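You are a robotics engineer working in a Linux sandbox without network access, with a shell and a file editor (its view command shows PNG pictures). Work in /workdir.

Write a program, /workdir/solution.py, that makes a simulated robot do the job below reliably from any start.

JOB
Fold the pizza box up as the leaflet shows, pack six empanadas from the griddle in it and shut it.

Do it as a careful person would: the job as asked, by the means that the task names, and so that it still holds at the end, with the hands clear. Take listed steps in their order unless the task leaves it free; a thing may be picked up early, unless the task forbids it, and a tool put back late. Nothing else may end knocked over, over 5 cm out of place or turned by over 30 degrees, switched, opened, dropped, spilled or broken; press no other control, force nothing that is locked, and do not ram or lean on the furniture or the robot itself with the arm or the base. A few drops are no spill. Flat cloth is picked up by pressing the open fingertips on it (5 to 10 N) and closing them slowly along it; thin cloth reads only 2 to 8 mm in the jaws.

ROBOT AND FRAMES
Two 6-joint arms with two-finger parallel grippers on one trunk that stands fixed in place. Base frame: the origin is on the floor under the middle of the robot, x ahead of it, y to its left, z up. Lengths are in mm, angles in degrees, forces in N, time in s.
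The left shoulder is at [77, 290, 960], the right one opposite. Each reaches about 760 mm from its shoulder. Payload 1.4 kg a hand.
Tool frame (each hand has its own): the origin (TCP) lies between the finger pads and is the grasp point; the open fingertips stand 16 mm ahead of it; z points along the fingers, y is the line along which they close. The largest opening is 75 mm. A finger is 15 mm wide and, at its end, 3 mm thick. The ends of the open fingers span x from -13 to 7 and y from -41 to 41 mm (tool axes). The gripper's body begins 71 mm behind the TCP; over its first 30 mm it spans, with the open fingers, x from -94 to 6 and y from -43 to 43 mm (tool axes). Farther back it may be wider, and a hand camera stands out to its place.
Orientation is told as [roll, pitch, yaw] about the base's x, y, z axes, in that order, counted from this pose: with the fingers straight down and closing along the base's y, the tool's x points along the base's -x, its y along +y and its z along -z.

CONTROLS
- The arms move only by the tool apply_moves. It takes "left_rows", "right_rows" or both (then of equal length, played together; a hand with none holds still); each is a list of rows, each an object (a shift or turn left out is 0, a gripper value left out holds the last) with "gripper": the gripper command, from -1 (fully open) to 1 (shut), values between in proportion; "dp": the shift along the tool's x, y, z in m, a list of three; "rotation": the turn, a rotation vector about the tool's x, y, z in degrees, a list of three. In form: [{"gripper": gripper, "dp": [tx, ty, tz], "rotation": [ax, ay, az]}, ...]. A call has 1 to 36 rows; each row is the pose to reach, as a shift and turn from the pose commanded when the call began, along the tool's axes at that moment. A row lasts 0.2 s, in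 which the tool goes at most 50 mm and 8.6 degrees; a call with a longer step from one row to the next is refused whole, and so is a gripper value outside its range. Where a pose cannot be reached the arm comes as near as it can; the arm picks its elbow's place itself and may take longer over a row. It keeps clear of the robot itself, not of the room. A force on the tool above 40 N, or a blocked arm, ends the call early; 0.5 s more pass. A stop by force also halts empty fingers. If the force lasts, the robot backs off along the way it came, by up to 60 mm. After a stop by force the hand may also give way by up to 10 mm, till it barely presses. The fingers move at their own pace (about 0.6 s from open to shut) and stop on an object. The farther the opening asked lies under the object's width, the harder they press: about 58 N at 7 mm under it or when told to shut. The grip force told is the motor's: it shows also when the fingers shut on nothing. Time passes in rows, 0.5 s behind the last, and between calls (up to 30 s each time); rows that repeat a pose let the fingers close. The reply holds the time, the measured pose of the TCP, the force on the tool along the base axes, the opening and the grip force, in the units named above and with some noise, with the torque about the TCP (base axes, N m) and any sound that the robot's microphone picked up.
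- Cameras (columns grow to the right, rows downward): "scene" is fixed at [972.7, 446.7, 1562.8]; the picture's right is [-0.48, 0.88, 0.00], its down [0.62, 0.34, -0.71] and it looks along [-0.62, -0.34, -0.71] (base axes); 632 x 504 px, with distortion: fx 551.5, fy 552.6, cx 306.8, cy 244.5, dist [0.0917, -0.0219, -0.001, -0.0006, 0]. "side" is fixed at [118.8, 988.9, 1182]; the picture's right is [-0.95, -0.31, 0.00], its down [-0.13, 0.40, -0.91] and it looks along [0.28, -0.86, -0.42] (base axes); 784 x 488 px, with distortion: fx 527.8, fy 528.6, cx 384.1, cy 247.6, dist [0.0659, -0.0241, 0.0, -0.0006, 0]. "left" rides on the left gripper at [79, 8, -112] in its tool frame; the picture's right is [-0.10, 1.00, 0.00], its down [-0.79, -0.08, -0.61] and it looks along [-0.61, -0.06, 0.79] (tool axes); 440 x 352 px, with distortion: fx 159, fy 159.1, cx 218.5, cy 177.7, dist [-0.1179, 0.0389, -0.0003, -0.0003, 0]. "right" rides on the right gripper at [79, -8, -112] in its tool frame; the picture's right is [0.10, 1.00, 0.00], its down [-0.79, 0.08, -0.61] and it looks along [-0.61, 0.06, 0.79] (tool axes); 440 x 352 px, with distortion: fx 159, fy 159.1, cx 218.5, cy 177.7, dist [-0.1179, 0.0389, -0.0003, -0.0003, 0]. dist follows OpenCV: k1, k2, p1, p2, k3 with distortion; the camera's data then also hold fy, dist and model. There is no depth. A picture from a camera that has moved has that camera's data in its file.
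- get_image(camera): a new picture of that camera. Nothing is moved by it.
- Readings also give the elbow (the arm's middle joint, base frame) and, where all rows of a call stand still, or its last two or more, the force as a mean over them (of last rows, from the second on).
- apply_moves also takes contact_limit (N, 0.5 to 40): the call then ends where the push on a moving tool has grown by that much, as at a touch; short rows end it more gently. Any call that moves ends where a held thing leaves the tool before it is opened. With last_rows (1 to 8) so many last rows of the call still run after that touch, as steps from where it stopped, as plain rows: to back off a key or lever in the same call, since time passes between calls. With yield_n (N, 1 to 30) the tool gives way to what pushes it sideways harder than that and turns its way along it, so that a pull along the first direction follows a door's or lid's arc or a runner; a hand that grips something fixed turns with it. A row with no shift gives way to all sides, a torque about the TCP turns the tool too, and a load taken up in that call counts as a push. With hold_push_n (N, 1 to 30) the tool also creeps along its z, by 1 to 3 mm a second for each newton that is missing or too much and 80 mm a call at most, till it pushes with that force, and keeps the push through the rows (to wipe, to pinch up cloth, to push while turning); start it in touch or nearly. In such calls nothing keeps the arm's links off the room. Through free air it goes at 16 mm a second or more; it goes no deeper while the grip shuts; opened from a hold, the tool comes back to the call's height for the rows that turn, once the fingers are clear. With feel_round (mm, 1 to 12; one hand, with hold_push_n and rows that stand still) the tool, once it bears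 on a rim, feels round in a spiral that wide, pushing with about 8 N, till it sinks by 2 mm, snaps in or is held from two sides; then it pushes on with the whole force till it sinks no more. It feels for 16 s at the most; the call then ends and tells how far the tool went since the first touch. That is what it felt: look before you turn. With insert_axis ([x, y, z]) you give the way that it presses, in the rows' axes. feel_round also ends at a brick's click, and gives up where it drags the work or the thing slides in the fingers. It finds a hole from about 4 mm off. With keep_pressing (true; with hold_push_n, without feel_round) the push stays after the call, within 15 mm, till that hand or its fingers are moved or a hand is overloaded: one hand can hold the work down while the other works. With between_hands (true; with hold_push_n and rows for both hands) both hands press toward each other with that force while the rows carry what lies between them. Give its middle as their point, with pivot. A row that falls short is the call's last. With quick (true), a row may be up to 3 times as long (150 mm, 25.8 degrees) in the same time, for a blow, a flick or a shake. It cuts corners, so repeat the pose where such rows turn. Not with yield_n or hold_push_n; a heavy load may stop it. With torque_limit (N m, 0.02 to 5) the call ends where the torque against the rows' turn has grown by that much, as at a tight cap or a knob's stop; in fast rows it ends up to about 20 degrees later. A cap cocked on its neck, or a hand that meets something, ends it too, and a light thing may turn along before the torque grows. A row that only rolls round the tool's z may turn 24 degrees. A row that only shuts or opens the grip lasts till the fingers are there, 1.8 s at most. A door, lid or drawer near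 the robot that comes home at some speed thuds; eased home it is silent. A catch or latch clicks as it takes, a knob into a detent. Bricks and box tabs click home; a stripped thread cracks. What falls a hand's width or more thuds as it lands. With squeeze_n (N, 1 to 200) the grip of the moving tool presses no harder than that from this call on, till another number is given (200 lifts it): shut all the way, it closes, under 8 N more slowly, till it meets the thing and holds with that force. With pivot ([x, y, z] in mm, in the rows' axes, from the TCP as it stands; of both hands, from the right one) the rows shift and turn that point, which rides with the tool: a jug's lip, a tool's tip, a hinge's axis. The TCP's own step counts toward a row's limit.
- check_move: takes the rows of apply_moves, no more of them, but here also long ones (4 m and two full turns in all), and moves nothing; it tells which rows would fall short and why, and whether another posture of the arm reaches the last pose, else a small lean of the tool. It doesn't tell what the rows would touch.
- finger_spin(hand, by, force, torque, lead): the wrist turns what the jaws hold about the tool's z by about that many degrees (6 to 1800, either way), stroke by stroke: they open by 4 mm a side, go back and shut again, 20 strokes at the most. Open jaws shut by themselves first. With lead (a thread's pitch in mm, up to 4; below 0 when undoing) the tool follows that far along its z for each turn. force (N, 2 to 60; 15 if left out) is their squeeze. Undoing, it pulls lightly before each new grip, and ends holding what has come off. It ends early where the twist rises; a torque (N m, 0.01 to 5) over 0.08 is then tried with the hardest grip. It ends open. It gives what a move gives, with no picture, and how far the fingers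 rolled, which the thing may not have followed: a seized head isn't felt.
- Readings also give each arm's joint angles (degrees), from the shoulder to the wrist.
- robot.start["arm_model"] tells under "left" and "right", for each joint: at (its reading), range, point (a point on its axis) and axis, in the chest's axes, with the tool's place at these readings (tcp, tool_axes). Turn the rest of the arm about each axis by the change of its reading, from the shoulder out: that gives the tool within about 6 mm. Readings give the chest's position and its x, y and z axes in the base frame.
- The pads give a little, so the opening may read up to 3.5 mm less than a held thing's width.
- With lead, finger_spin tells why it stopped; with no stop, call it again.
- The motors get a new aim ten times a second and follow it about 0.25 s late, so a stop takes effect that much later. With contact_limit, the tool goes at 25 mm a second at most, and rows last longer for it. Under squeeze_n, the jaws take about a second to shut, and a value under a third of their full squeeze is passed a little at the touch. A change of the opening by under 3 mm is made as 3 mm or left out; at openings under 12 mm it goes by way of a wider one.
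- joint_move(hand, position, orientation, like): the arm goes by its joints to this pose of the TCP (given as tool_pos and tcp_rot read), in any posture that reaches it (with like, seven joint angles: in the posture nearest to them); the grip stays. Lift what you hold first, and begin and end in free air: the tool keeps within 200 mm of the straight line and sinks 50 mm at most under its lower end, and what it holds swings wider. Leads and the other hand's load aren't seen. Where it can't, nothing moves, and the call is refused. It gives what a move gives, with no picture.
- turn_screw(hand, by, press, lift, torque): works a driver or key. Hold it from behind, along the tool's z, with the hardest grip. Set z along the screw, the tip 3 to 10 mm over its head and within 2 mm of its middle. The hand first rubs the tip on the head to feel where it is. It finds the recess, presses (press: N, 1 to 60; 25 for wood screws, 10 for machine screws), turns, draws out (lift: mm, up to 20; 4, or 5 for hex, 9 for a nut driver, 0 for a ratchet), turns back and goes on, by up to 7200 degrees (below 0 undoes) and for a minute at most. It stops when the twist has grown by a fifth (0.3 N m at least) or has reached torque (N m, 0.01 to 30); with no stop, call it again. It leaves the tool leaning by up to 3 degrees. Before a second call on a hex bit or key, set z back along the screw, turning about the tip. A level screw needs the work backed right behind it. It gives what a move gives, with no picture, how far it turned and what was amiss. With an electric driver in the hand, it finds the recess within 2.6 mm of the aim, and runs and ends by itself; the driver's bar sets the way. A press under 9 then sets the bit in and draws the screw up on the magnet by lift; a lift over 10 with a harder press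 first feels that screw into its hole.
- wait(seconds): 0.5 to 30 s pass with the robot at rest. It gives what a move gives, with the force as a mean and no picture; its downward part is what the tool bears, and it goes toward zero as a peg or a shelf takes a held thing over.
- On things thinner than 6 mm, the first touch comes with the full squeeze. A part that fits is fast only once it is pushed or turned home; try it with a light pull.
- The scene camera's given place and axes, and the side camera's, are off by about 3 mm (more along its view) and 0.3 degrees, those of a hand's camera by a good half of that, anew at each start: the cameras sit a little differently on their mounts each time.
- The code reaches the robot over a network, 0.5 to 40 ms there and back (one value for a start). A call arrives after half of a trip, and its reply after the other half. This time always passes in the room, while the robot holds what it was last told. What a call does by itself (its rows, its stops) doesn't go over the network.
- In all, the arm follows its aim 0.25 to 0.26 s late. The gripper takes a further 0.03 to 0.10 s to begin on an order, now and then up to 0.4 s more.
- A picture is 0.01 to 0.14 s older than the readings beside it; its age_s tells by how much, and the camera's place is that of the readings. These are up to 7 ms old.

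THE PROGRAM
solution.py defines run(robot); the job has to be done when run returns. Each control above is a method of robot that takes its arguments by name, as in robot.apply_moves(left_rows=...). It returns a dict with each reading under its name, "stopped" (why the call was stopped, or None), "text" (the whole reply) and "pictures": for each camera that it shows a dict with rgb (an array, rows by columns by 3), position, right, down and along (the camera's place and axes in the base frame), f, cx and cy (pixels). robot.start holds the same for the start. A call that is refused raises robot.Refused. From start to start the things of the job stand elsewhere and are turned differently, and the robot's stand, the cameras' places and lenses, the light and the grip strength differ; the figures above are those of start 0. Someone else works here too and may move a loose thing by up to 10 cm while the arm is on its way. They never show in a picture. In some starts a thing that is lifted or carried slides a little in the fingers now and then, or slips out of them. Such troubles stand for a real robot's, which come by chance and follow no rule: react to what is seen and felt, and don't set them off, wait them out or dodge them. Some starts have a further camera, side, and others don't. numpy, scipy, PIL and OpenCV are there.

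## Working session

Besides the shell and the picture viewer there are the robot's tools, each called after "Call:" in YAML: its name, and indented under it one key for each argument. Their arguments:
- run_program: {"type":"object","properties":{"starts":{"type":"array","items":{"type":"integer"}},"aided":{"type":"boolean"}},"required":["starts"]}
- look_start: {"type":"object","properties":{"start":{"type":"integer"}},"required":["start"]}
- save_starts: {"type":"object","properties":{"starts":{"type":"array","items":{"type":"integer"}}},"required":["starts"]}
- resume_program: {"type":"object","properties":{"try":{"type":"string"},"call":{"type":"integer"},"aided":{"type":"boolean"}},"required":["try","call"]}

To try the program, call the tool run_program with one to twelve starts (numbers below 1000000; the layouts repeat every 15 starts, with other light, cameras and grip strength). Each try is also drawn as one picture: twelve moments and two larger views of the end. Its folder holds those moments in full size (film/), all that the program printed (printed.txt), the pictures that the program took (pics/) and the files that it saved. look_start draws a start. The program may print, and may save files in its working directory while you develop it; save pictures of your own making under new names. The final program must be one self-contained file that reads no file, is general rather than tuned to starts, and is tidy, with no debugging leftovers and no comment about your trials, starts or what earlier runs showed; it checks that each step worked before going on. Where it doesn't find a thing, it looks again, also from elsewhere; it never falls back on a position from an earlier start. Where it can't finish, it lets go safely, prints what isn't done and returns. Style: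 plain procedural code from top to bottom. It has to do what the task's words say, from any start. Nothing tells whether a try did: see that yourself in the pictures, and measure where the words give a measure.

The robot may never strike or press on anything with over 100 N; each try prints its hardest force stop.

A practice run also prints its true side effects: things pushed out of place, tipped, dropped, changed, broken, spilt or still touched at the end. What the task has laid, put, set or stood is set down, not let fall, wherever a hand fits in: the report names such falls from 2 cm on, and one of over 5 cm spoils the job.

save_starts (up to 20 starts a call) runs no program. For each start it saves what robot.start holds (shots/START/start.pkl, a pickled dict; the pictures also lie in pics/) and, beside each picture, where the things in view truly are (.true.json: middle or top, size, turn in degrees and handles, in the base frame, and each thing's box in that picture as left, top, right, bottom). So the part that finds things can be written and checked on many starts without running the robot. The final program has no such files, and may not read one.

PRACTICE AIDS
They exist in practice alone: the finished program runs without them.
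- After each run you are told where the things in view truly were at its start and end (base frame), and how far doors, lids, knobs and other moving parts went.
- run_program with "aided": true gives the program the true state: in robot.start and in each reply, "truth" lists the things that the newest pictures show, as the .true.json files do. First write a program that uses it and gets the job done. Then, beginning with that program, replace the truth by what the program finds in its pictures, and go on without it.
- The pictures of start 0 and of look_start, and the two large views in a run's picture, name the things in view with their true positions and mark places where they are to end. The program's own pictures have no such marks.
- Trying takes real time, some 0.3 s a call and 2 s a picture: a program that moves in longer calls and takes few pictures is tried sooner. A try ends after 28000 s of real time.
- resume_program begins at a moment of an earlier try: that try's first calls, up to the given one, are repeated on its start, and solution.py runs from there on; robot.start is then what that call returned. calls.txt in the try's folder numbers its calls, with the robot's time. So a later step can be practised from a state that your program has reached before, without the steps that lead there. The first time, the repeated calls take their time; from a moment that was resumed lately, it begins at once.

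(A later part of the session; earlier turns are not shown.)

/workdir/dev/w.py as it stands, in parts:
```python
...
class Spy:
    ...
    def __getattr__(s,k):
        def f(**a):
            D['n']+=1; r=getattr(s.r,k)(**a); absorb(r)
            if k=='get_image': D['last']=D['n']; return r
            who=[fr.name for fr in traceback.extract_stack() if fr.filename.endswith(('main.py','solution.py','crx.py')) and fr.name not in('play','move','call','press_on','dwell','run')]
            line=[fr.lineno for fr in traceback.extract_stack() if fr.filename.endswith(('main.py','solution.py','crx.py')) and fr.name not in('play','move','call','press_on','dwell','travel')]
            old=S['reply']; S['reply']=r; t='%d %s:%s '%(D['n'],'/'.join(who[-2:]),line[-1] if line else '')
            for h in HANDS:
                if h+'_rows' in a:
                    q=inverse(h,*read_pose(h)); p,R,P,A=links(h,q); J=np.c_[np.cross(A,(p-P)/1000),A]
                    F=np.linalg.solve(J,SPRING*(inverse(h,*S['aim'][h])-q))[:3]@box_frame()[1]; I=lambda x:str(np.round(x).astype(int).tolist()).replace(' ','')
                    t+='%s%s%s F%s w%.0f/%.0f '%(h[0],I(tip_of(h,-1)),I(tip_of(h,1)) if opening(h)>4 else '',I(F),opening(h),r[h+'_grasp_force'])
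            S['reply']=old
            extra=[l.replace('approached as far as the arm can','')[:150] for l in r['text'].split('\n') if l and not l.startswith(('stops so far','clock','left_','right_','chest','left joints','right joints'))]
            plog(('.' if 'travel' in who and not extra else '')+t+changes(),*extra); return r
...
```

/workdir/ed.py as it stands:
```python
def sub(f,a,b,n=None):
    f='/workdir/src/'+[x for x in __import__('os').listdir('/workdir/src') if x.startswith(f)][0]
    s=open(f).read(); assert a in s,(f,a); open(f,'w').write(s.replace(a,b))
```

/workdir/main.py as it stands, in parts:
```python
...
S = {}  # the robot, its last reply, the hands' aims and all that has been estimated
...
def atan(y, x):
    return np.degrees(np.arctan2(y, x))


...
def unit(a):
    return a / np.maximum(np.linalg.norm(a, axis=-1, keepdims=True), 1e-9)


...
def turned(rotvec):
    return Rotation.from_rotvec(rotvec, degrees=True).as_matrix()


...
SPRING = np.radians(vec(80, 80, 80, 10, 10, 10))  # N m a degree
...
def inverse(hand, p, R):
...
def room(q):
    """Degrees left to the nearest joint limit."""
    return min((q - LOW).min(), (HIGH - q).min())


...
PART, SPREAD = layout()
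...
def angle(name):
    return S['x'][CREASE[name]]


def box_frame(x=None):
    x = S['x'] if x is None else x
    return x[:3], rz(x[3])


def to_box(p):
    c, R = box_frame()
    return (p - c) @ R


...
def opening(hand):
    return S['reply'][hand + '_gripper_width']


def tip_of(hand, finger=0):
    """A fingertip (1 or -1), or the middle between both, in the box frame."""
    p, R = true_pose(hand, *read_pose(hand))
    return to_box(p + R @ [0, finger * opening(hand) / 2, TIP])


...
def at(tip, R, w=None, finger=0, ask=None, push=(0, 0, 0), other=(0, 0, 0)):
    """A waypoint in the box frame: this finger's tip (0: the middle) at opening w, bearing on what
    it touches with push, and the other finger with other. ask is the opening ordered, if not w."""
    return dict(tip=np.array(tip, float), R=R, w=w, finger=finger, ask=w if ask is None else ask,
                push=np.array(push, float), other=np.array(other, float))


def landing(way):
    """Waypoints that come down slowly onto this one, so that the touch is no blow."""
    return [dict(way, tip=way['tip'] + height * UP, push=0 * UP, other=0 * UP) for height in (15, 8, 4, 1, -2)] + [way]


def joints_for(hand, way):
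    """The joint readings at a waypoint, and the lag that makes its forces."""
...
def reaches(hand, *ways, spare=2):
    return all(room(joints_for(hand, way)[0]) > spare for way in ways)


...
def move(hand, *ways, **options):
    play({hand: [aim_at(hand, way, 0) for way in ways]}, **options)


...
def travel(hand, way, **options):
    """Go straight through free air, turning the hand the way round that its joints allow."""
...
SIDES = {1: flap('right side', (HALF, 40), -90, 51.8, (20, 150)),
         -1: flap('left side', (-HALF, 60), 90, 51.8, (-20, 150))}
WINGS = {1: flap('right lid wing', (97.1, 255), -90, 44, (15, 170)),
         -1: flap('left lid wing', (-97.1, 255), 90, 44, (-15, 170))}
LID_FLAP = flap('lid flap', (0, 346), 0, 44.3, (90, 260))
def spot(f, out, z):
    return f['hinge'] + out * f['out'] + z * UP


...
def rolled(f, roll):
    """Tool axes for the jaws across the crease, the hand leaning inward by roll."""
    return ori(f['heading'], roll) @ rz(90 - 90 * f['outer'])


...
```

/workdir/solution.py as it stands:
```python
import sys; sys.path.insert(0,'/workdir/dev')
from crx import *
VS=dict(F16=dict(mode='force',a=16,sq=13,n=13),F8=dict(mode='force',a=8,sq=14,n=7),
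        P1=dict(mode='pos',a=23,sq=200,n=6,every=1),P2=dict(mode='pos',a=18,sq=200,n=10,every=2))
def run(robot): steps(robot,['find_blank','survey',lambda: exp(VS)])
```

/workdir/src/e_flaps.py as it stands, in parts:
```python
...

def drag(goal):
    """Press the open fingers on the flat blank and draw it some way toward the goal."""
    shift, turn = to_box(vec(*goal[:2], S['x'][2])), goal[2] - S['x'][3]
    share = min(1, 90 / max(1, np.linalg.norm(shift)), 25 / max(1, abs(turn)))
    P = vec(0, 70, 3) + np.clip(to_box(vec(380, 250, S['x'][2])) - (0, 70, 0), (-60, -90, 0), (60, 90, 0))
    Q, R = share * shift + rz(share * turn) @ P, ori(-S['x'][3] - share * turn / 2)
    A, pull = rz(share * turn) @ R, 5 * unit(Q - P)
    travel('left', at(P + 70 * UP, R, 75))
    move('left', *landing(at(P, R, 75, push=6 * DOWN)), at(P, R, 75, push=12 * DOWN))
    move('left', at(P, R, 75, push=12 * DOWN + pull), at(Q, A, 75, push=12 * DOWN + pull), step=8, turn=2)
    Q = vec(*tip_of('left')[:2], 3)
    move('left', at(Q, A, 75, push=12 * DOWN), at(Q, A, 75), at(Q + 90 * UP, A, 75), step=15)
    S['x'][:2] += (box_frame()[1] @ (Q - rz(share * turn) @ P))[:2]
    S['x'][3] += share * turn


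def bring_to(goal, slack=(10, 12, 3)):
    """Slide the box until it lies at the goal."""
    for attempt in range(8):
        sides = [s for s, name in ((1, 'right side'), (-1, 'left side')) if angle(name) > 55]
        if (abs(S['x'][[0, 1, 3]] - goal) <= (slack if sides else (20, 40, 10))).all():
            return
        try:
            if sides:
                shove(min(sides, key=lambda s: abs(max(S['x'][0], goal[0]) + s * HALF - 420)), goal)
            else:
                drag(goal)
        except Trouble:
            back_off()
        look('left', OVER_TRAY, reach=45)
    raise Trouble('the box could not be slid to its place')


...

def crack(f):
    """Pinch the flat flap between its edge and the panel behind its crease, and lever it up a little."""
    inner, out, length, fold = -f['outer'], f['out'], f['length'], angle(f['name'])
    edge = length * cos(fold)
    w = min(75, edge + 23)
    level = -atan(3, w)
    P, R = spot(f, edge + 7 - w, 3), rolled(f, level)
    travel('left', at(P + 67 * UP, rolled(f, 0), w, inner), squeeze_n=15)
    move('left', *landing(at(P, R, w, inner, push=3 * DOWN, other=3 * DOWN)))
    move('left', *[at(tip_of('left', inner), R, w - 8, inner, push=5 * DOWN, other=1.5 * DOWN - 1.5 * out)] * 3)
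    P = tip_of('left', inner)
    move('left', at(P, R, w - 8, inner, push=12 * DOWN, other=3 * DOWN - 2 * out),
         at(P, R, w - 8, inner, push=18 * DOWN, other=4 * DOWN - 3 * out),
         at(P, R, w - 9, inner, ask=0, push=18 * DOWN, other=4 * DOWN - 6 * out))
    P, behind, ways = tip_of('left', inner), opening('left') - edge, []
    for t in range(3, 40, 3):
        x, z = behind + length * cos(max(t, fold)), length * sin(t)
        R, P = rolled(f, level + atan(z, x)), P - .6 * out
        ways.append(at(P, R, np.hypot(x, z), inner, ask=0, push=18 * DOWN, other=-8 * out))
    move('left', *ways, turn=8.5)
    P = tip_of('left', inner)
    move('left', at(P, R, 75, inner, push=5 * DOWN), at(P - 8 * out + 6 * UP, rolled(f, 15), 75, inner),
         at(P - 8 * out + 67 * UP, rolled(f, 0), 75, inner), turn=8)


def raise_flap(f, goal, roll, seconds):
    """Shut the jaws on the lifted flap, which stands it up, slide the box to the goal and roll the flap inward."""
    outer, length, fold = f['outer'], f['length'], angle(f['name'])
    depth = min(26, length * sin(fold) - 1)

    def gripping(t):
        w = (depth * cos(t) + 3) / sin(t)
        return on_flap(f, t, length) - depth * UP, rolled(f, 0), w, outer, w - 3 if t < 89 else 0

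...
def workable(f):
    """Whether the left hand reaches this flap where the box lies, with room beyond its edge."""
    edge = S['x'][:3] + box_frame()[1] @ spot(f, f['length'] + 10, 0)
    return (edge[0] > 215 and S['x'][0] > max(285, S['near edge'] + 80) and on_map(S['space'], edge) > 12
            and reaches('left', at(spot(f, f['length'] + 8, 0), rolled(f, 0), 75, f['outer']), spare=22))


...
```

```bash
cd /workdir; cat src/f_front.py src/g_lid.py src/z_run.py
```

```text
# ---------------------------------------------------------------- the ears

FINGERS = np.array([[x, y * np.interp(s, [0, 16, 71], [3, 7, 22]) * (1 if x > 0 else .6), -s]
                    for s in np.linspace(0, 66, 23) for y in (-1, 1)
                    for x in (6, np.interp(s, [0, 16, 44, 66], [-6, -20, -50, -94]))])


def hold(hand, u, v, lean, heading, force, w=0):
    """Press the card onto the table at this spot. Returns the way that lets go again."""
    R = leaning(hand, (u, v, 3), lean, heading)
    P = vec(u, v, 3 + 6 * abs(R[2, 0]) + (w / 2 + 1) * abs(R[2, 1]))
    travel(hand, at((u, v, 95), R, w), squeeze_n=200)
    move(hand, *landing(at(P - 2 * UP, R, w)), *[at(P - 2 * UP, R, w, push=share * force * DOWN) for share in (.25, .6, 1)])
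    return [at(P, R, w), at((u, v, 95), R, w)]


def sweep_ear(hand, side, end, R, top):
    """Push an ear round with the shut fingers, from outside the box to far inside."""
    wall, fold = (angle(SIDE_NAME[side] + part) for part in (' side', EAR_NAME[end]))
    up, inward, along = vec(side * cos(wall), 0, sin(wall)), vec(-side * sin(wall), 0, cos(wall)), vec(0, end, 0)

    def behind(t, gap, force=0):
        ear, outer = cos(t) * along + sin(t) * inward, sin(t) * along - cos(t) * inward
        away, P = unit(outer * [1, 1, 0]), 22 * up + np.interp(t, [40, 110], [46, 38]) * ear
        for s in range(-25, 70):
            high, far, out = np.array([up, ear, outer]) @ (P + s * away + FINGERS @ R.T).T
            if not ((high > 0) & (high < 51) & (far > 0) & (far < 61) & (out < 1.5)).any():
                break
        return at(vec(side * HALF, end * 98.2, 1.5) + P + (s + gap) * away, R, 0, push=-force * outer)

    start, last = behind(fold, 12), behind(65, 8)
    travel(hand, at(start['tip'] + 70 * UP, R, 0), squeeze_n=200)
    move(hand, start)
    move(hand, *[behind(t, np.interp(t, [50, 100], [-7, 0]), 2) for t in np.linspace(fold, top, 18)])
    dwell(3)
    move(hand, *[behind(t, 2) for t in (120, 100, 80)], last, at(last['tip'] + 70 * UP, R, 0))


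def fold_ear(hand, side, end, R, top, enough, holding):
    """Fold one ear in while the other hand holds the box down."""
    name, holder, release = SIDE_NAME[side] + EAR_NAME[end], HANDS[hand == 'left'], None
    views = [view_of((side * 88, end * 112, 45), R, 0)]
    for attempt in range(8):
        look(hand, views, {name: (0, 120)}, 14)
        if angle(name) >= enough - 2 * attempt:
            if release:
                move(holder, *release, step=20)
            return
        try:
            release = release or hold(holder, *holding)
            sweep_ear(hand, side, end, R, min(175, top + 6 * attempt))
        except Trouble:
            back_off()
            release = None
    raise Trouble('the %s does not stay in' % name)


SIDE_NAME, EAR_NAME = {1: 'right', -1: 'left'}, {1: ' back ear', -1: ' front ear'}


def to_work_place():
    zone = [(135, v) for v in range(-160, 161, 40)] + [(u, -235) for u in (-30, 0, 30)]
    bring_to(best_place(vec(394, 207, 6), vec(10, 12, 3), zone), (7, 10, 2.5))
    travel('left', at((0, 260, 150), ori(), 0))
    calibrate('right', views_from_front())


def fold_ears():
    travel('right', at((-20, -220, 110), ori(30, 0, -10), 0))
    fold_ear('left', 1, 1, leaning('left', (100, 135, 30), 14, 0), 168, 89, (0, -140, 28, 45, 20))
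    fold_ear('left', -1, 1, ori(75), 158, 89, (0, -140, 28, 45, 20))
    travel('right', at((-60, -210, 100), leaning('right', (-60, -185, 3), 25, 90), 0))
    fold_ear('left', 1, -1, leaning('left', (100, -135, 30), 24, -70), 148, 84, (-66, -188, 25, 90, 14))
    travel('left', at((10, 80, 130), ori(), 75))
    fold_ear('right', -1, -1, leaning('right', (-100, -130, 30), 10, -30), 148, 84, (10, 55, 12, 0, 20, 75))


# ---------------------------------------------------------------- the front wall

WORK_U = -30  # where along the front wall the right hand works


def front(inward, z, u=WORK_U):
    return vec(u, inward - HALF, z)


def facing(roll):
    return ori(0, roll, -33)


def toward(fold):
    """The direction in which a front panel at this fold is pushed on."""
    return vec(0, sin(fold), cos(fold))


def on_inner_wall(wall, over, r=36):
    """A point on the inner wall's outer face, with the front wall at wall and the rest bent by over."""
    top, inner = wall + min(over, 90), wall + over
    return front(-51.2 * cos(wall) - 6.6 * cos(top) - r * cos(inner) - 3.5 * sin(inner),
                 1.5 + 51.2 * sin(wall) + 6.6 * sin(top) + r * sin(inner) - 3.5 * cos(inner))


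def nudge_left_side():
    """Push the left side in, so that it stands as upright as its crease lets it."""
    f = SIDES[-1]
    R = rolled(f, 0)
    travel('left', at(spot(f, 30, 90), R, 0))
    move('left', at(spot(f, 30, 35), R, 0), at(on_flap(f, 102, 36) + 3 * f['out'], R, 0, push=-2 * f['out']),
         at(spot(f, 30, 35), R, 0), at(spot(f, 30, 100), R, 0), step=10)


def crease_front():
    """The right hand holds the front wall down while the left tips the box up by its right side.
    The left hand keeps that side afterwards, and with it the box."""
    travel('right', at((-20, -200, 110), ori(30, 0, -20), 0))
    travel('left', at((0, 100, 120), ori(-45), 0))
    look('left', [at((0, 150, 115), ori(-90), 0)], reach=14)
    release = hold('right', -10, -127, 36, 50, 16)
    nudge_left_side()
    travel('left', at((0, 90, 125), ori(-30), 30))
    P, R, hinge = vec(HALF, 72, 20), ry(-1) @ ori(-90), vec(0, -HALF, 1.5)
    travel('left', at(P + 75 * UP, R, 50), squeeze_n=25)
    move('left', at(P, R, 50), *[at(P, R, 3, ask=0)] * 5)
    ways = [at(hinge + rx(t) @ (P - hinge), ry(-t / 6) @ rx(.8 * t) @ R, 3, ask=0, push=min(3, t / 4) * UP)
            for t in np.linspace(0, 30, 9)]
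    move('left', *ways)
    dwell(4)
    ways = [dict(way, push=0 * UP) for way in ways]
    move('left', *ways[:2:-1])
    move('right', *release, step=20)
    move('left', *ways[2::-1], at(P, R, 3, ask=0, push=20 * DOWN), squeeze_n=200)
    return [at(P, R, 3, ask=0), *[at(P, R, 40)] * 3, at(P + 90 * UP, R, 40)]


def roll_front():
    """Get under the front, stand it up and bend its upper part level over the ears."""
    fold, R, low = max(8, angle('front wall')), facing(45), 6

    def under(t):
        return front(-108 * cos(t) + 7.7, max(low, 108 * sin(t) - 12.7))

    travel('right', at(front(-128, 70), R, 0), squeeze_n=60)
    move('right', at(front(-128, low + 2), R, 0), at(under(fold), R, 0), step=12)
    move('right', *[at(under(t), R, 0, push=toward(t) * min(3, (t - fold) / 4)) for t in np.linspace(fold, 45, 6)], step=8)
    S['lag'] = np.zeros(6)
    for wall, over, roll, w, force in ((58, 10, 45, 0, 3), (72, 10, 45, 0, 3), (88, 12, 45, 15, 3.5), (90, 30, 45, 30, 5),
                                       (90, 50, 42, 42, 5.5), (90, 70, 36, 48, 5.5), (90, 90, 30, 48, 5.5)):
        press_on('right', at(on_inner_wall(wall, over), facing(roll), w, 1, push=force * toward(wall + over)), step=8)


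def lock_front():
    """With one finger outside the front wall, the other takes the inner wall down and against it."""
    ways = []
    for over, roll, down, inward, r in ((100, 15, 7, 2, 38), (110, 0, 8, 4, 42), (122, -3, 10, 5, 43), (135, -3, 12, 5, 44)):
        P = on_inner_wall(90, over, r)
        ways.append(at(P, facing(roll), (P[1] + HALF + 2) / cos(roll), 1, push=down * DOWN, other=(0, inward, 0)))
    move('right', *ways[:2], step=6, turn=4)
    move('right', *ways[2:], step=6)
    for down in (13, 17, 21, 24):
        move('right', at(front(29, 6), facing(-3), 32, 1, push=down * DOWN, other=(0, 5, 0)), step=6)
        if tip_of('right', 1)[2] < 10:
            break
    move('right', at(front(29, 6), facing(-3), 32, 1, push=3 * DOWN, other=(0, 5, 0)),
         *[at(front(8, 6), facing(0), 10, 1, 0, other=(0, 3, 0))] * 6, squeeze_n=200, step=8)
    if opening('right') > 12:
        raise Trouble('the inner wall did not go down')


def seat_tabs():
    """The left hand presses on the wall's top while the right one eases its pinch, so that the tabs go home."""
    R, A, clicks = facing(0), rx(-8) @ ry(5) @ ori(70), S['clicks']
    travel('left', at((70, 0, 130), A, 0), squeeze_n=200)
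    for inward in (6, 10, 2, 13):
        P = front(inward, 56, 84)
        travel('left', at(P + 40 * UP, A, 0))
        move('left', *landing(at(P, A, 0, push=4 * DOWN)))
        P = vec(*tip_of('left')[:2], 55)
        move('left', *[at(P, A, 0, push=force * DOWN) for force in (9, 14, 19, 24, 24)])
        if tip_of('left')[2] > 45:
            for _ in range(3):
                move('right', *[at(front(3.3, 8), R, 24)] * 5)
                if S['clicks'] >= clicks + 2:
                    move('left', at(P, A, 0), at(P + 30 * UP, A, 0), at((70, 20, 130), A, 0), step=25)
                    move('right', at(front(3.3, 100), R, 30), step=15)
                    return
                move('right', *[at(front(3.3, 8), R, 8, ask=0)] * 5)
        move('left', at(tip_of('left'), A, 0), at(P + 40 * UP, A, 0), step=15)
    raise Trouble('the tabs did not click home')


def fold_front():
    release = crease_front()
    look('right', [at(front(-70, 105), facing(20), 0)], {'front wall': (8, 20)}, 10)
    roll_front()
    lock_front()
    move('left', *release)
    seat_tabs()
    for name in ('front wall', 'wall top', 'inner wall', 'left front ear', 'right front ear', 'left side', 'right side'):
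        believe(CREASE[name], 90, 1)
    park('right')
    look('left', OVER_TRAY)


# ---------------------------------------------------------------- the lid

def fold_lid_flaps():
    """Stand the wings upright. The front flap is left springy, so that it will clamp the shut lid."""
    for f in (WINGS[1], WINGS[-1]):
        bring_to(place_for_flap(f), (15, 25, 6))
        fold_flap(f, 87, 55, 165)
    fold_flap(LID_FLAP, 50, 8, 110)

def begin(robot):
    S.clear()
    S.update(robot=robot, reply=robot.start, x=np.zeros(len(SPREAD)), cov=np.diag(SPREAD ** 2), clicks=0,
             lag=np.zeros(6), seen=np.zeros(MAP_SIZE), bare=np.zeros(MAP_SIZE))
    S['aim'] = {hand: read_pose(hand) for hand in HANDS}
```

```bash
cd /workdir; python3 - <<'E'
from ed import sub
sub('dev/w.py',"F=np.linalg.solve(J,SPRING*(inverse(h,*S['aim'][h])-q))","rw=a[h+'_rows'][-1]; p0,R0=S['aim'][h]; aim=(p0+R0@np.array(rw['dp'])*1000,R0@turned(rw['rotation']))\n                    F=np.linalg.solve(J,SPRING*(inverse(h,*aim)-q))") if False else None
s=open('dev/w.py').read()
s=s.replace("F=np.linalg.solve(J,SPRING*(inverse(h,*S['aim'][h])-q))","rw=a[h+'_rows'][-1]; p0,R0=S['aim'][h]; aim=(p0+R0@np.array(rw['dp'])*1000,R0@turned(rw['rotation']))\n                    F=np.linalg.solve(J,SPRING*(inverse(h,*aim)-q))")
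open('dev/w.py','w').write(s)
E
cat ed.py sm build; for d in runs/09[89]* runs/10*; do n=$(grep -c "== drag" $d/log.txt 2>/dev/null); [ "$n" != 0 ] && echo $d $n; done; grep -v '^\.' runs/101_start12/log.txt | grep -A12 "== drag" | cut -c1-170 | head -40
```

```text
def sub(f,a,b,n=None):
    f='/workdir/src/'+[x for x in __import__('os').listdir('/workdir/src') if x.startswith(f)][0]
    s=open(f).read(); assert a in s,(f,a); open(f,'w').write(s.replace(a,b))
#!/bin/bash
# sm RUN [pattern] [width]: summary lines of all starts of a run number range
for d in $(ls -d /workdir/runs/$1*/); do echo "#### $(basename $d)"; grep -E "${2:-^(>>|==|!!|MARK)}" $d/log.txt | cut -c1-${3:-170} | tail -${4:-200}; done
#!/bin/sh
cd /workdir; cat src/[a-z]_*.py > main.py; python3 -m pyflakes main.py 2>/dev/null; python3 -c "import main"
runs/100_start0 4
runs/100_start13 8
runs/101_start10 1
runs/101_start12 8
runs/101_start7 1
== drag [400. 170.   2.] 
29 bring_to/drag:869 l[-1,40,2][-6,114,2] F[4,0,45] w75/0 
30 bring_to/drag:870 l[21,38,2][1,110,2] F[-35,-1,-8] w75/0 box=(383,169,741,-10,0)
31 bring_to/drag:872 l[20,38,90][-1,109,90] F[-1,0,-60] w75/0 box=(383,169,742,-10,0)
>> look t55/75 box 378,170,-10 err [-5.  1. -0.]  
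== drag [400. 170.   2.] 
37 bring_to/drag:869 l[-9,43,2][-14,118,2] F[6,-1,45] w75/0 box=(383,169,741,-10,0)
38 bring_to/drag:870 l[7,43,2][-12,115,2] F[-10,0,-10] w75/0 box=(385,168,741,-10,0)
39 bring_to/drag:872 l[6,42,90][-15,114,90] F[-10,-1,-63] w75/0 box=(385,168,742,-10,0)
>> look t72/98 box 381,169,-10 err [-4.  1.  0.]  
== drag [400. 170.   2.] 
45 bring_to/drag:869 l[-12,44,1][-17,118,2] F[5,0,45] w75/0 box=(385,168,741,-10,0)
46 bring_to/drag:870 l[1,45,2][-17,118,2] F[-4,-1,-11] w75/0 box=(390,166,741,-9,0)
47 bring_to/drag:872 l[-2,45,90][-22,117,90] F[-1,-2,-62] w75/0 box=(390,166,742,-9,0)
>> look t90/123 box 386,167,-9 err [-4.  1. -0.]  
== drag [400. 170.   2.] 
53 bring_to/drag:869 l[-16,44,1][-21,119,1] F[2,0,45] w75/0 box=(390,166,741,-9,0)
54 bring_to/drag:870 l[-21,45,2][-40,117,2] F[14,0,-13] w75/0 box=(388,166,741,-9,0)
55 bring_to/drag:872 l[-24,44,90][-43,117,90] F[30,1,-63] w75/0 box=(388,166,742,-9,0)
>> look t107/144 box 384,167,-9 err [-4.  1. -0.]  
== drag [400. 170.   2.] 
61 bring_to/drag:869 l[-15,45,1][-19,120,1] F[5,-1,45] w75/0 box=(388,166,741,-9,0)
62 bring_to/drag:870 l[-15,49,1][-33,122,2] F[6,-2,-12] w75/0 
63 bring_to/drag:872 l[-17,48,90][-36,120,90] F[25,3,-62] w75/0 box=(388,166,742,-9,0)
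>> look t123/160 box 384,167,-9 err [-4.  1. -0.]  
== drag [400. 170.   2.] 
69 bring_to/drag:869 l[-14,45,1][-19,119,1] F[6,0,45] w75/0 box=(388,166,741,-9,0)
70 bring_to/drag:870 l[-15,49,1][-33,121,2] F[7,-2,-12] w75/0 
71 bring_to/drag:872 l[-16,47,89][-35,120,89] F[18,4,-62] w75/0 box=(388,166,742,-9,0)
>> look t140/177 box 384,167,-9 err [-4.  1. -0.]  
== drag [400. 170.   2.] 
77 bring_to/drag:869 l[-14,44,2][-19,119,2] F[7,0,45] w75/0 box=(388,166,741,-9,0)
78 bring_to/drag:870 l[-13,49,1][-30,122,2] F[4,-2,-12] w75/0 box=(389,167,741,-9,0)
79 bring_to/drag:872 l[-14,48,89][-33,120,89] F[15,3,-62] w75/0 box=(389,167,742,-9,0)
>> look t156/195 box 384,168,-9 err [-5.  1. -0.]  
== drag [400. 170.   2.] 
85 bring_to/drag:869 l[-14,43,1][-19,118,1] F[3,0,45] w75/0 box=(389,167,741,-9,0)
86 bring_to/drag:870 l[-16,47,1][-34,120,2] F[5,-1,-12] w75/0 
87 bring_to/drag:872 l[-17,46,91][-36,119,91] F[24,4,-62] w75/0 box=(388,167,742,-9,0)
>> look t173/212 box 384,167,-9 err [-4.  0. -0.]  
```

```bash
cd /workdir; cat > /tmp/r.py <<'E'
import sys; sys.path.insert(0,'/workdir')
from main import *
S.update(x=np.zeros(len(SPREAD)))
for f in (SIDES[1],SIDES[-1],WINGS[1],WINGS[-1],LID_FLAP):
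    print(f['name'],'  x:',*['%7d'%x for x in range(320,561,30)])
    for y in (20,75,140,207,260):
        row=[]
        for x in range(320,561,30):
            S['x'][:4]=x,y,740,0
            a=room(joints_for('left',at(spot(f,f['length']+8,0),rolled(f,0),75,f['outer']))[0])
            b=room(joints_for('left',at(spot(f,-8,3),rolled(f,31),55,-f['outer']))[0])
            row.append('%3d/%3d'%(a,b))
        print('   y %3d      '%y,*row)
E
python3 /tmp/r.py
```

```text
right side   x:     320     350     380     410     440     470     500     530     560
   y  20        35/ 66  28/ 65   8/ 63 -11/ 60 -11/ 51 -11/ 40 -11/ 25 -11/ -4 -11/-11
   y  75        41/ 56  36/ 60  29/ 57   9/ 55 -11/ 53 -11/ 52 -11/ 41 -11/ 26 -11/ -6
   y 140        46/ 45  42/ 52  36/ 50  28/ 48   4/ 47 -11/ 45 -11/ 44 -11/ 41 -11/ 24
   y 207        42/ 37  41/ 42  40/ 41  33/ 40  22/ 39 -11/ 38 -11/ 38 -11/ 37 -11/ 34
   y 260        34/ 33  34/ 34  33/ 34  33/ 33  27/ 33 -11/ 32 -11/ 32 -11/ 32 -11/ 32
left side   x:     320     350     380     410     440     470     500     530     560
   y  20        46/ 33  50/ 28  55/ 23  57/ 18  54/ 11  51/  4  47/ -6  43/-17  39/-17
   y  75        34/ 36  39/ 31  44/ 27  49/ 22  55/ 16  56/ 10  52/  2  49/ -9  44/-19
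   y 140        22/ 38  27/ 34  33/ 29  39/ 25  45/ 20  52/ 14  52/  8  50/  0  48/-16
   y 207        12/ 39  18/ 35  25/ 31  32/ 26  39/ 22  43/ 16  41/ 10  40/  3  39/ -6
   y 260         8/ 32  15/ 32  22/ 31  29/ 27  33/ 22  32/ 17  32/ 11  31/  4  31/ -4
right lid wing   x:     320     350     380     410     440     470     500     530     560
   y  20        38/ 34  37/ 38  37/ 37  36/ 37  30/ 36   9/ 35 -11/ 35 -11/ 34 -11/ 34
   y  75        30/ 30  29/ 30  29/ 30  29/ 29  29/ 29  14/ 29 -11/ 29 -11/ 29 -11/ 29
   y 140        20/ 19  20/ 19  21/ 20  21/ 21  22/ 21  12/ 22 -11/ 22 -11/ 22 -11/ 23
   y 207        10/  8  11/  9  12/ 11  13/ 12  14/ 13  -8/ 14 -11/ 15 -11/ 16 -11/ 16
   y 260         3/  0   4/  2   6/  4   7/  6   8/  7 -11/  9 -11/ 10 -11/ 11 -11/ 12
left lid wing   x:     320     350     380     410     440     470     500     530     560
   y  20        14/ 38  20/ 34  27/ 30  34/ 26  41/ 21  41/ 16  39/ 10  38/  2  38/ -8
   y  75        11/ 30  17/ 30  24/ 30  31/ 26  30/ 22  30/ 16  30/ 10  30/  3  30/ -6
   y 140         9/ 17  12/ 18  14/ 19  15/ 20  17/ 21  18/ 16  19/ 10  19/  3  20/ -7
   y 207       -10/  5  -5/  7  -1/  9   1/ 11   4/ 12   6/ 13   8/  8   9/  0  11/-13
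   y 260       -21/ -3 -15/  0 -11/  2  -7/  4  -4/  5  -1/  7   0/  5   2/ -4   4/-19
lid flap   x:     320     350     380     410     440     470     500     530     560
   y  20        51/ 48  57/ 56  53/ 55  49/ 50  44/ 45  38/ 40  31/ 33  16/ 20 -11/-11
   y  75        56/ 47  55/ 55  51/ 57  47/ 56  42/ 51  35/ 45  28/ 38   1/ 23 -11/-11
   y 140        55/ 49  51/ 57  47/ 58  42/ 58  37/ 55  30/ 49  12/ 39 -11/ 20 -11/-11
   y 207        48/ 55  45/ 60  40/ 60  35/ 59  28/ 57   8/ 46 -11/ 31 -11/  7 -11/-11
   y 260        42/ 62  38/ 62  33/ 62  25/ 61   1/ 51 -11/ 37 -11/ 19 -11/-11 -11/-11
```

```bash
cd /workdir; python3 - <<'E'
import re
s=open('src/e_flaps.py').read()
a=s.index('def crack(f):'); b=s.index('def raise_flap(')
s=s[:a]+'''def crack(f):
    """Pinch the flat flap between its edge and the panel behind its crease, and lever it up a little."""
    inner, out, length, fold = -f['outer'], f['out'], f['length'], angle(f['name'])
    edge = length * cos(fold)
    w = edge + 15
    level = -atan(3, w)
    P, R = spot(f, -8, 3), rolled(f, level)
    travel('left', at(P + 67 * UP, rolled(f, 0), w, inner), squeeze_n=14)
    move('left', *landing(at(P, R, w, inner, push=3 * DOWN, other=3 * DOWN)))
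    P = tip_of('left', inner)
    move('left', at(P, R, w, inner, push=10 * DOWN, other=3 * DOWN - out),
         at(P, R, w, inner, push=18 * DOWN, other=3 * DOWN - 2 * out),
         at(P, R, w - 7, inner, ask=0, push=18 * DOWN, other=3 * DOWN - 3 * out))
    P, behind, ways = tip_of('left', inner), opening('left') - edge, []
    for t in np.linspace(0, 39, 8)[1:]:
        x, z = behind + length * cos(max(t, fold)), length * sin(t)
        R = rolled(f, level + atan(z, x))
        ways.append(at(P, R, np.hypot(x, z), inner, ask=0, push=18 * DOWN, other=-3 * out))
    move('left', *ways, turn=8.5)
    P = tip_of('left', inner)
    move('left', at(P, R, 75, inner, push=5 * DOWN), at(P - 8 * out + 6 * UP, rolled(f, 15), 75, inner),
         at(P - 8 * out + 67 * UP, rolled(f, 0), 75, inner), turn=8)


'''+s[b:]
a=s.index('def drag(goal):'); b=s.index('def bring_to(')
s=s[:a]+'''def drag(goal):
    """Press the open fingers on the flat blank and draw it some way toward the goal. It does not turn."""
    shift = to_box(vec(*goal[:2], S['x'][2]))
    shift *= min(1, 90 / np.linalg.norm(shift))
    P = vec(0, 70, 3) + np.clip(to_box(vec(380, 250, S['x'][2])) - (0, 70, 0), (-60, -90, 0), (60, 90, 0))
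    R, pull = ori(-S['x'][3]), 3.5 * unit(shift)
    travel('left', at(P + 70 * UP, R, 75))
    move('left', *landing(at(P, R, 75, push=5 * DOWN)), at(P, R, 75, push=9 * DOWN))
    move('left', at(P, R, 75, push=9 * DOWN + pull), at(P + shift, R, 75, push=9 * DOWN + pull), step=8)
    Q = vec(*tip_of('left')[:2], 3)
    move('left', at(Q, R, 75, push=9 * DOWN), at(Q, R, 75), at(Q + 90 * UP, R, 75), step=15)
    S['x'][:2] += (box_frame()[1] @ (Q - P))[:2]


'''+s[b:]
s=s.replace('''def bring_to(goal, slack=(10, 12, 3)):
    """Slide the box until it lies at the goal."""
    for attempt in range(8):
        sides = [s for s, name in ((1, 'right side'), (-1, 'left side')) if angle(name) > 55]
        if (abs(S['x'][[0, 1, 3]] - goal) <= (slack if sides else (20, 40, 10))).all():''','''def standing_sides():
    return [side for side in SIDES if angle(SIDES[side]['name']) > 55]


def bring_to(goal, slack=(10, 12, 3)):
    """Slide the box until it lies at the goal."""
    for attempt in range(8):
        sides = standing_sides()
        if (abs(S['x'][[0, 1, 3]] - goal) <= (slack if sides else (20, 40, 180))).all():''')
s=s.replace('''            and reaches('left', at(spot(f, f['length'] + 8, 0), rolled(f, 0), 75, f['outer']), spare=22))''','''            and reaches('left', at(spot(f, f['length'] + 8, 0), rolled(f, 0), 75, f['outer']), spare=20)
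            and reaches('left', at(spot(f, -8, 3), rolled(f, 31), 55, -f['outer']), spare=12))''')
open('src/e_flaps.py','w').write(s)
E
./build; grep -n "^def" dev/f4.py | tail -30; grep -n "^def" dev/f3.py | tail -30
```

```text
2:def uncrease(al=-60,u=30):
8:def liftlid(top=75,u=30,p=-25):
18:def ajar(u=30,p=-12,s=140):
24:def tuck(u=0,F=9,p=-20):
37:def pack1(e,uv,p=-30,sq=3,w=39.5):
47:def packall():
54:def stopfront(u=0):
56:def liftlid(top=75,u=10,p=-25,T=0):
67:def ajar(u=5,p=-15):
73:def tuck(u=0,F=9,p=-20):
84:def pack1(e,uv,p=-30,sq=9,w=0):
92:def tuck(u=0,F=3.5,p=-20):
2:def grab3(f,al=55,D=6,sq=45,dw=7):
16:def wing(f,al=55):
23:def shove(x,y,yaw,h='left',su=1,v=60):
29:def empanadas(): return [t for t in S['r']['truth'] if t['name']=='empanada']
30:def pack1(e,uv,p=-30,sq=4):
38:def squeeze(f,top=160,a=56,r=35,D=10,dw=6,rmax=32,sq=14):
55:def lidpt(b,l,s,n=0,u=0):
58:def liftlid(top=55,u=0):
66:def show(t=''):
68:def liftlid(top=50,u=0,p=-20):
75:def raiselid(u=0,p=-20):
81:def shutlid(u=0,p=0):
88:def show(t=''):
90:def holdfront(u=-20,p=-25):
93:def dropfront():
95:def liftlid(top=62,u=0,p=-25):
102:def raiselid(b=27,l=3,u=0,s=140):
108:def shutlid(u=0,p=0,s=140):
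115:def pack1(e,uv,p=-30,sq=4,w=39):
122:def holdfront(u=-35,p=-36):
125:def raiselid(b=12,l=0,u=30):
133:def dropfront():
135:def shutlid(u=30,p=-12,s=140):
142:def pack1(e,uv,p=-30,sq=3,w=39):
152:def squeeze(f,top=160,a=50,r=35,D=10,dw=6,rmax=32,sq=14):
168:def liftlid(top=50,u=30,p=-25):
175:def stopfront(u=-50):
178:def shutlid(u=30,p=-12,s=140):
```

```bash
cd /workdir; sed -n '54,72p;84,115p' dev/f4.py; sed -n '55,57p;125,132p' dev/f3.py; grep -n "^def Rp\|^def RL\|^def go\|^def act\|^def lean" dev/*.py | head; ls runs/093*/ runs/095*/ | head -40
```

```text
def stopfront(u=0):
    h='right'; R=ori(0,30,-25); mv(h,([u,-125,100],R,0),squeeze_n=200); mv(h,([u,-118,20],R,0),([u,-104,20],R,0),step=15,tag='stop')
def liftlid(top=75,u=10,p=-25,T=0):
    h='left'; lf=angle('lid flap')
    def P(t):
        b,l=t*.85,t*.15; return lidpt(b,l,192,0,u)+20*np.array([0,cos(t+lf),sin(t+lf)])
    O=lambda t: ori(0,min(lf-90+t,42),p)
    mv(h,(P(0)-O(0)[:,2]*70,O(0),40),squeeze_n=25); mv(h,(P(0),O(0),40),*[(P(0),O(0),3,0,1)]*5,tag='grip')
    ts=np.linspace(0,top,13); way=[(P(t),O(t),3,0,1,1.2*np.array([0,-sin(t),cos(t)])+T*min(1,t/15)*np.array([0,cos(t),sin(t)])) for t in ts]
    for k in(1,5,9): mv(h,*way[k:k+4],tag='%d'%ts[k+3],step=25); show()
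    wait(5,'dwell')
    mv(h,*[w[:5] for w in way[11:4:-1]],tag='back'); a=way[5]
    mv(h,*[(a[0],a[1],50)]*3,(a[0]-a[1][:,2]*50,a[1],50),(a[0]+[0,0,80],O(0),50),step=20); show('rest')
def ajar(u=5,p=-15):
    h='left'; way=[]
    for b,l,s,lam in((90,25,140,8),(90,38,125,8),(90,48,100,20)):
        t=b+l; way.append((lidpt(b,l,s,2,u),ori(0,-lam,p),0,0,None,220/s*np.array([0,-sin(t),cos(t)])))
    mv(h,*way,step=12,tag='138'); show(); mv('right',([0,-190,50],ori(0,20,-25),0),([0,-190,200],ori(0,0,-20),75))
    mv(h,(lidpt(90,60,70,2,u),ori(0,-40,p),0,0,None,3*np.array([0,-.5,-.87])),step=10,tag='150'); show()
def pack1(e,uv,p=-30,sq=9,w=0):
    h='right'; yaw=np.degrees(np.arctan2(B['R'][1,0],B['R'][0,0])); c=(np.array(e['centre'])-B['c'])@B['R']; a=(e['yaw']-yaw+90)%180-90
    R=ori(a,0,p); o=rz(a)@[4,0,0]; P=np.array([c[0],c[1],7.])+o; wf=lambda: (S['r'][h+'_gripper_width'],S['r'][h+'_grasp_force'])
    mv(h,(P+[0,0,70],R,60),squeeze_n=200); mv(h,(P,R,60),step=15); w=36
    mv(h,(P,R,w)); F=wf()
    mv(h,(P+[0,0,66],R,w),step=20); plog(F,wf())
    R=ori(0,0,p); P=np.array([uv[0]+8,uv[1]-4,7.])
    mv(h,(P+[0,0,66],R,w)); mv(h,(P,R,w),step=12); mv(h,*[(P,R,54)]*3,(P+[0,0,80],R,54),step=15)
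def tuck(u=0,F=3.5,p=-20):
    h='right'; O=lambda r: ori(0,r,p); Q=lambda th,s,n=2: lidpt(90,90-th,s,n,u)
    mv(h,(Q(30,145)+[0,0,60],O(-5),75,1),(Q(30,145),O(-3),75,1),(Q(25,145),O(0),75,1,None,1.5*Z),squeeze_n=200,step=15,tag='over'); show()
    R=ori(0,-15,-12); mv('left',(Q(30,70,20),ori(0,-40,-15),0),([u,135,70],ori(0,-25,-12),0),([u,125,38],R,0),([u,107,38],R,0,0,None,[0,-1.5,0]),step=12,tag='stop'); show(); setbox()
    def front(th,d,gap=0): return Q(th,192,0)+[0,-1.5-gap,-d]
    for i,(th,d,gap,f,r) in enumerate(((22,22,14,.6,0),(20,23,4,.9,1),(17,23,1,1,3),(13,23,0,1,5),(9,23,1,.8,7),(7.5,21,2,.6,7))):
        track(h,[(front(th,d,gap),O(r),75,-1,None,[0,F*f,-2.5*f])],step=6,tag='th%d'%th,reset=i==0,gain=.6); show()
    mv(h,(Q(7,150),O(3),75,1,None,[0,-1.5,-2]),step=8,tag='off'); show()
    mv(h,(Q(4,165),O(0),75,1,None,[0,-1,-3]),(Q(0,170),O(0),75,1,None,8*Z),step=6,tag='home'); show(); wait(5,'dwell')
    mv('left',([u,140,38],R,0),([u,180,150],R,0))
    mv(h,(Q(0,170),O(0),75,1),(Q(0,170,100),O(0),75,1),step=12); show('rest'); wait(20,'later')
def lidpt(b,l,s,n=0,u=0):
    "point s along the lid, n off its outer face"
    t=b+l; return np.array([u,101.5+52.5*cos(b)+s*cos(t)+n*sin(t),1.5+52.5*sin(b)+s*sin(t)-n*cos(t)])
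def raiselid(b=12,l=0,u=30):
    h='left'; O=lambda lam: ori(0,-lam,-12-lam*.4)
    def E(b,l,lam,s=30):
        R=O(lam); return lidpt(b,l,193,2,u)+s*R[:,2]+4*R[:,1]
    mv(h,(E(b,l,55)+[0,75,90],O(55),0),squeeze_n=200); mv(h,(E(b,l,55)+[0,60,0],O(55),0),(E(b,l,55)+[0,10,0],O(55),0),tag='behind')
    for a in((25,5,55,35),(45,10,48,45),(65,14,35,55),(82,18,20,60),(90,25,8,60)):
        t=a[0]+a[1]; P=E(*a) if t<70 else lidpt(a[0],a[1],140,4,u)
        mv(h,(P,O(a[2]),0,0,None,1.5*np.array([0,-sin(t),cos(t)])),step=20,tag=str(a)); show()
dev/base.py:72:def go(h,p,R,g=None,**kw): return play({h:[(p,R,g)]},**kw)
dev/fold.py:47:def lean(h,tip,psi=None,least=0,room=22):
dev/front.py:28:def leanR(h,tip,t,psi):
dev/w.py:38:def lean(r): return {k:v for k,v in r.items() if k not in('pictures','arm_model')}
runs/093_start6/:
calls.txt
film
film.png
log.txt
pics
printed.txt
solution.py

runs/095_start6/:
calls.txt
film
film.png
log.txt
pics
printed.txt
solution.py
```

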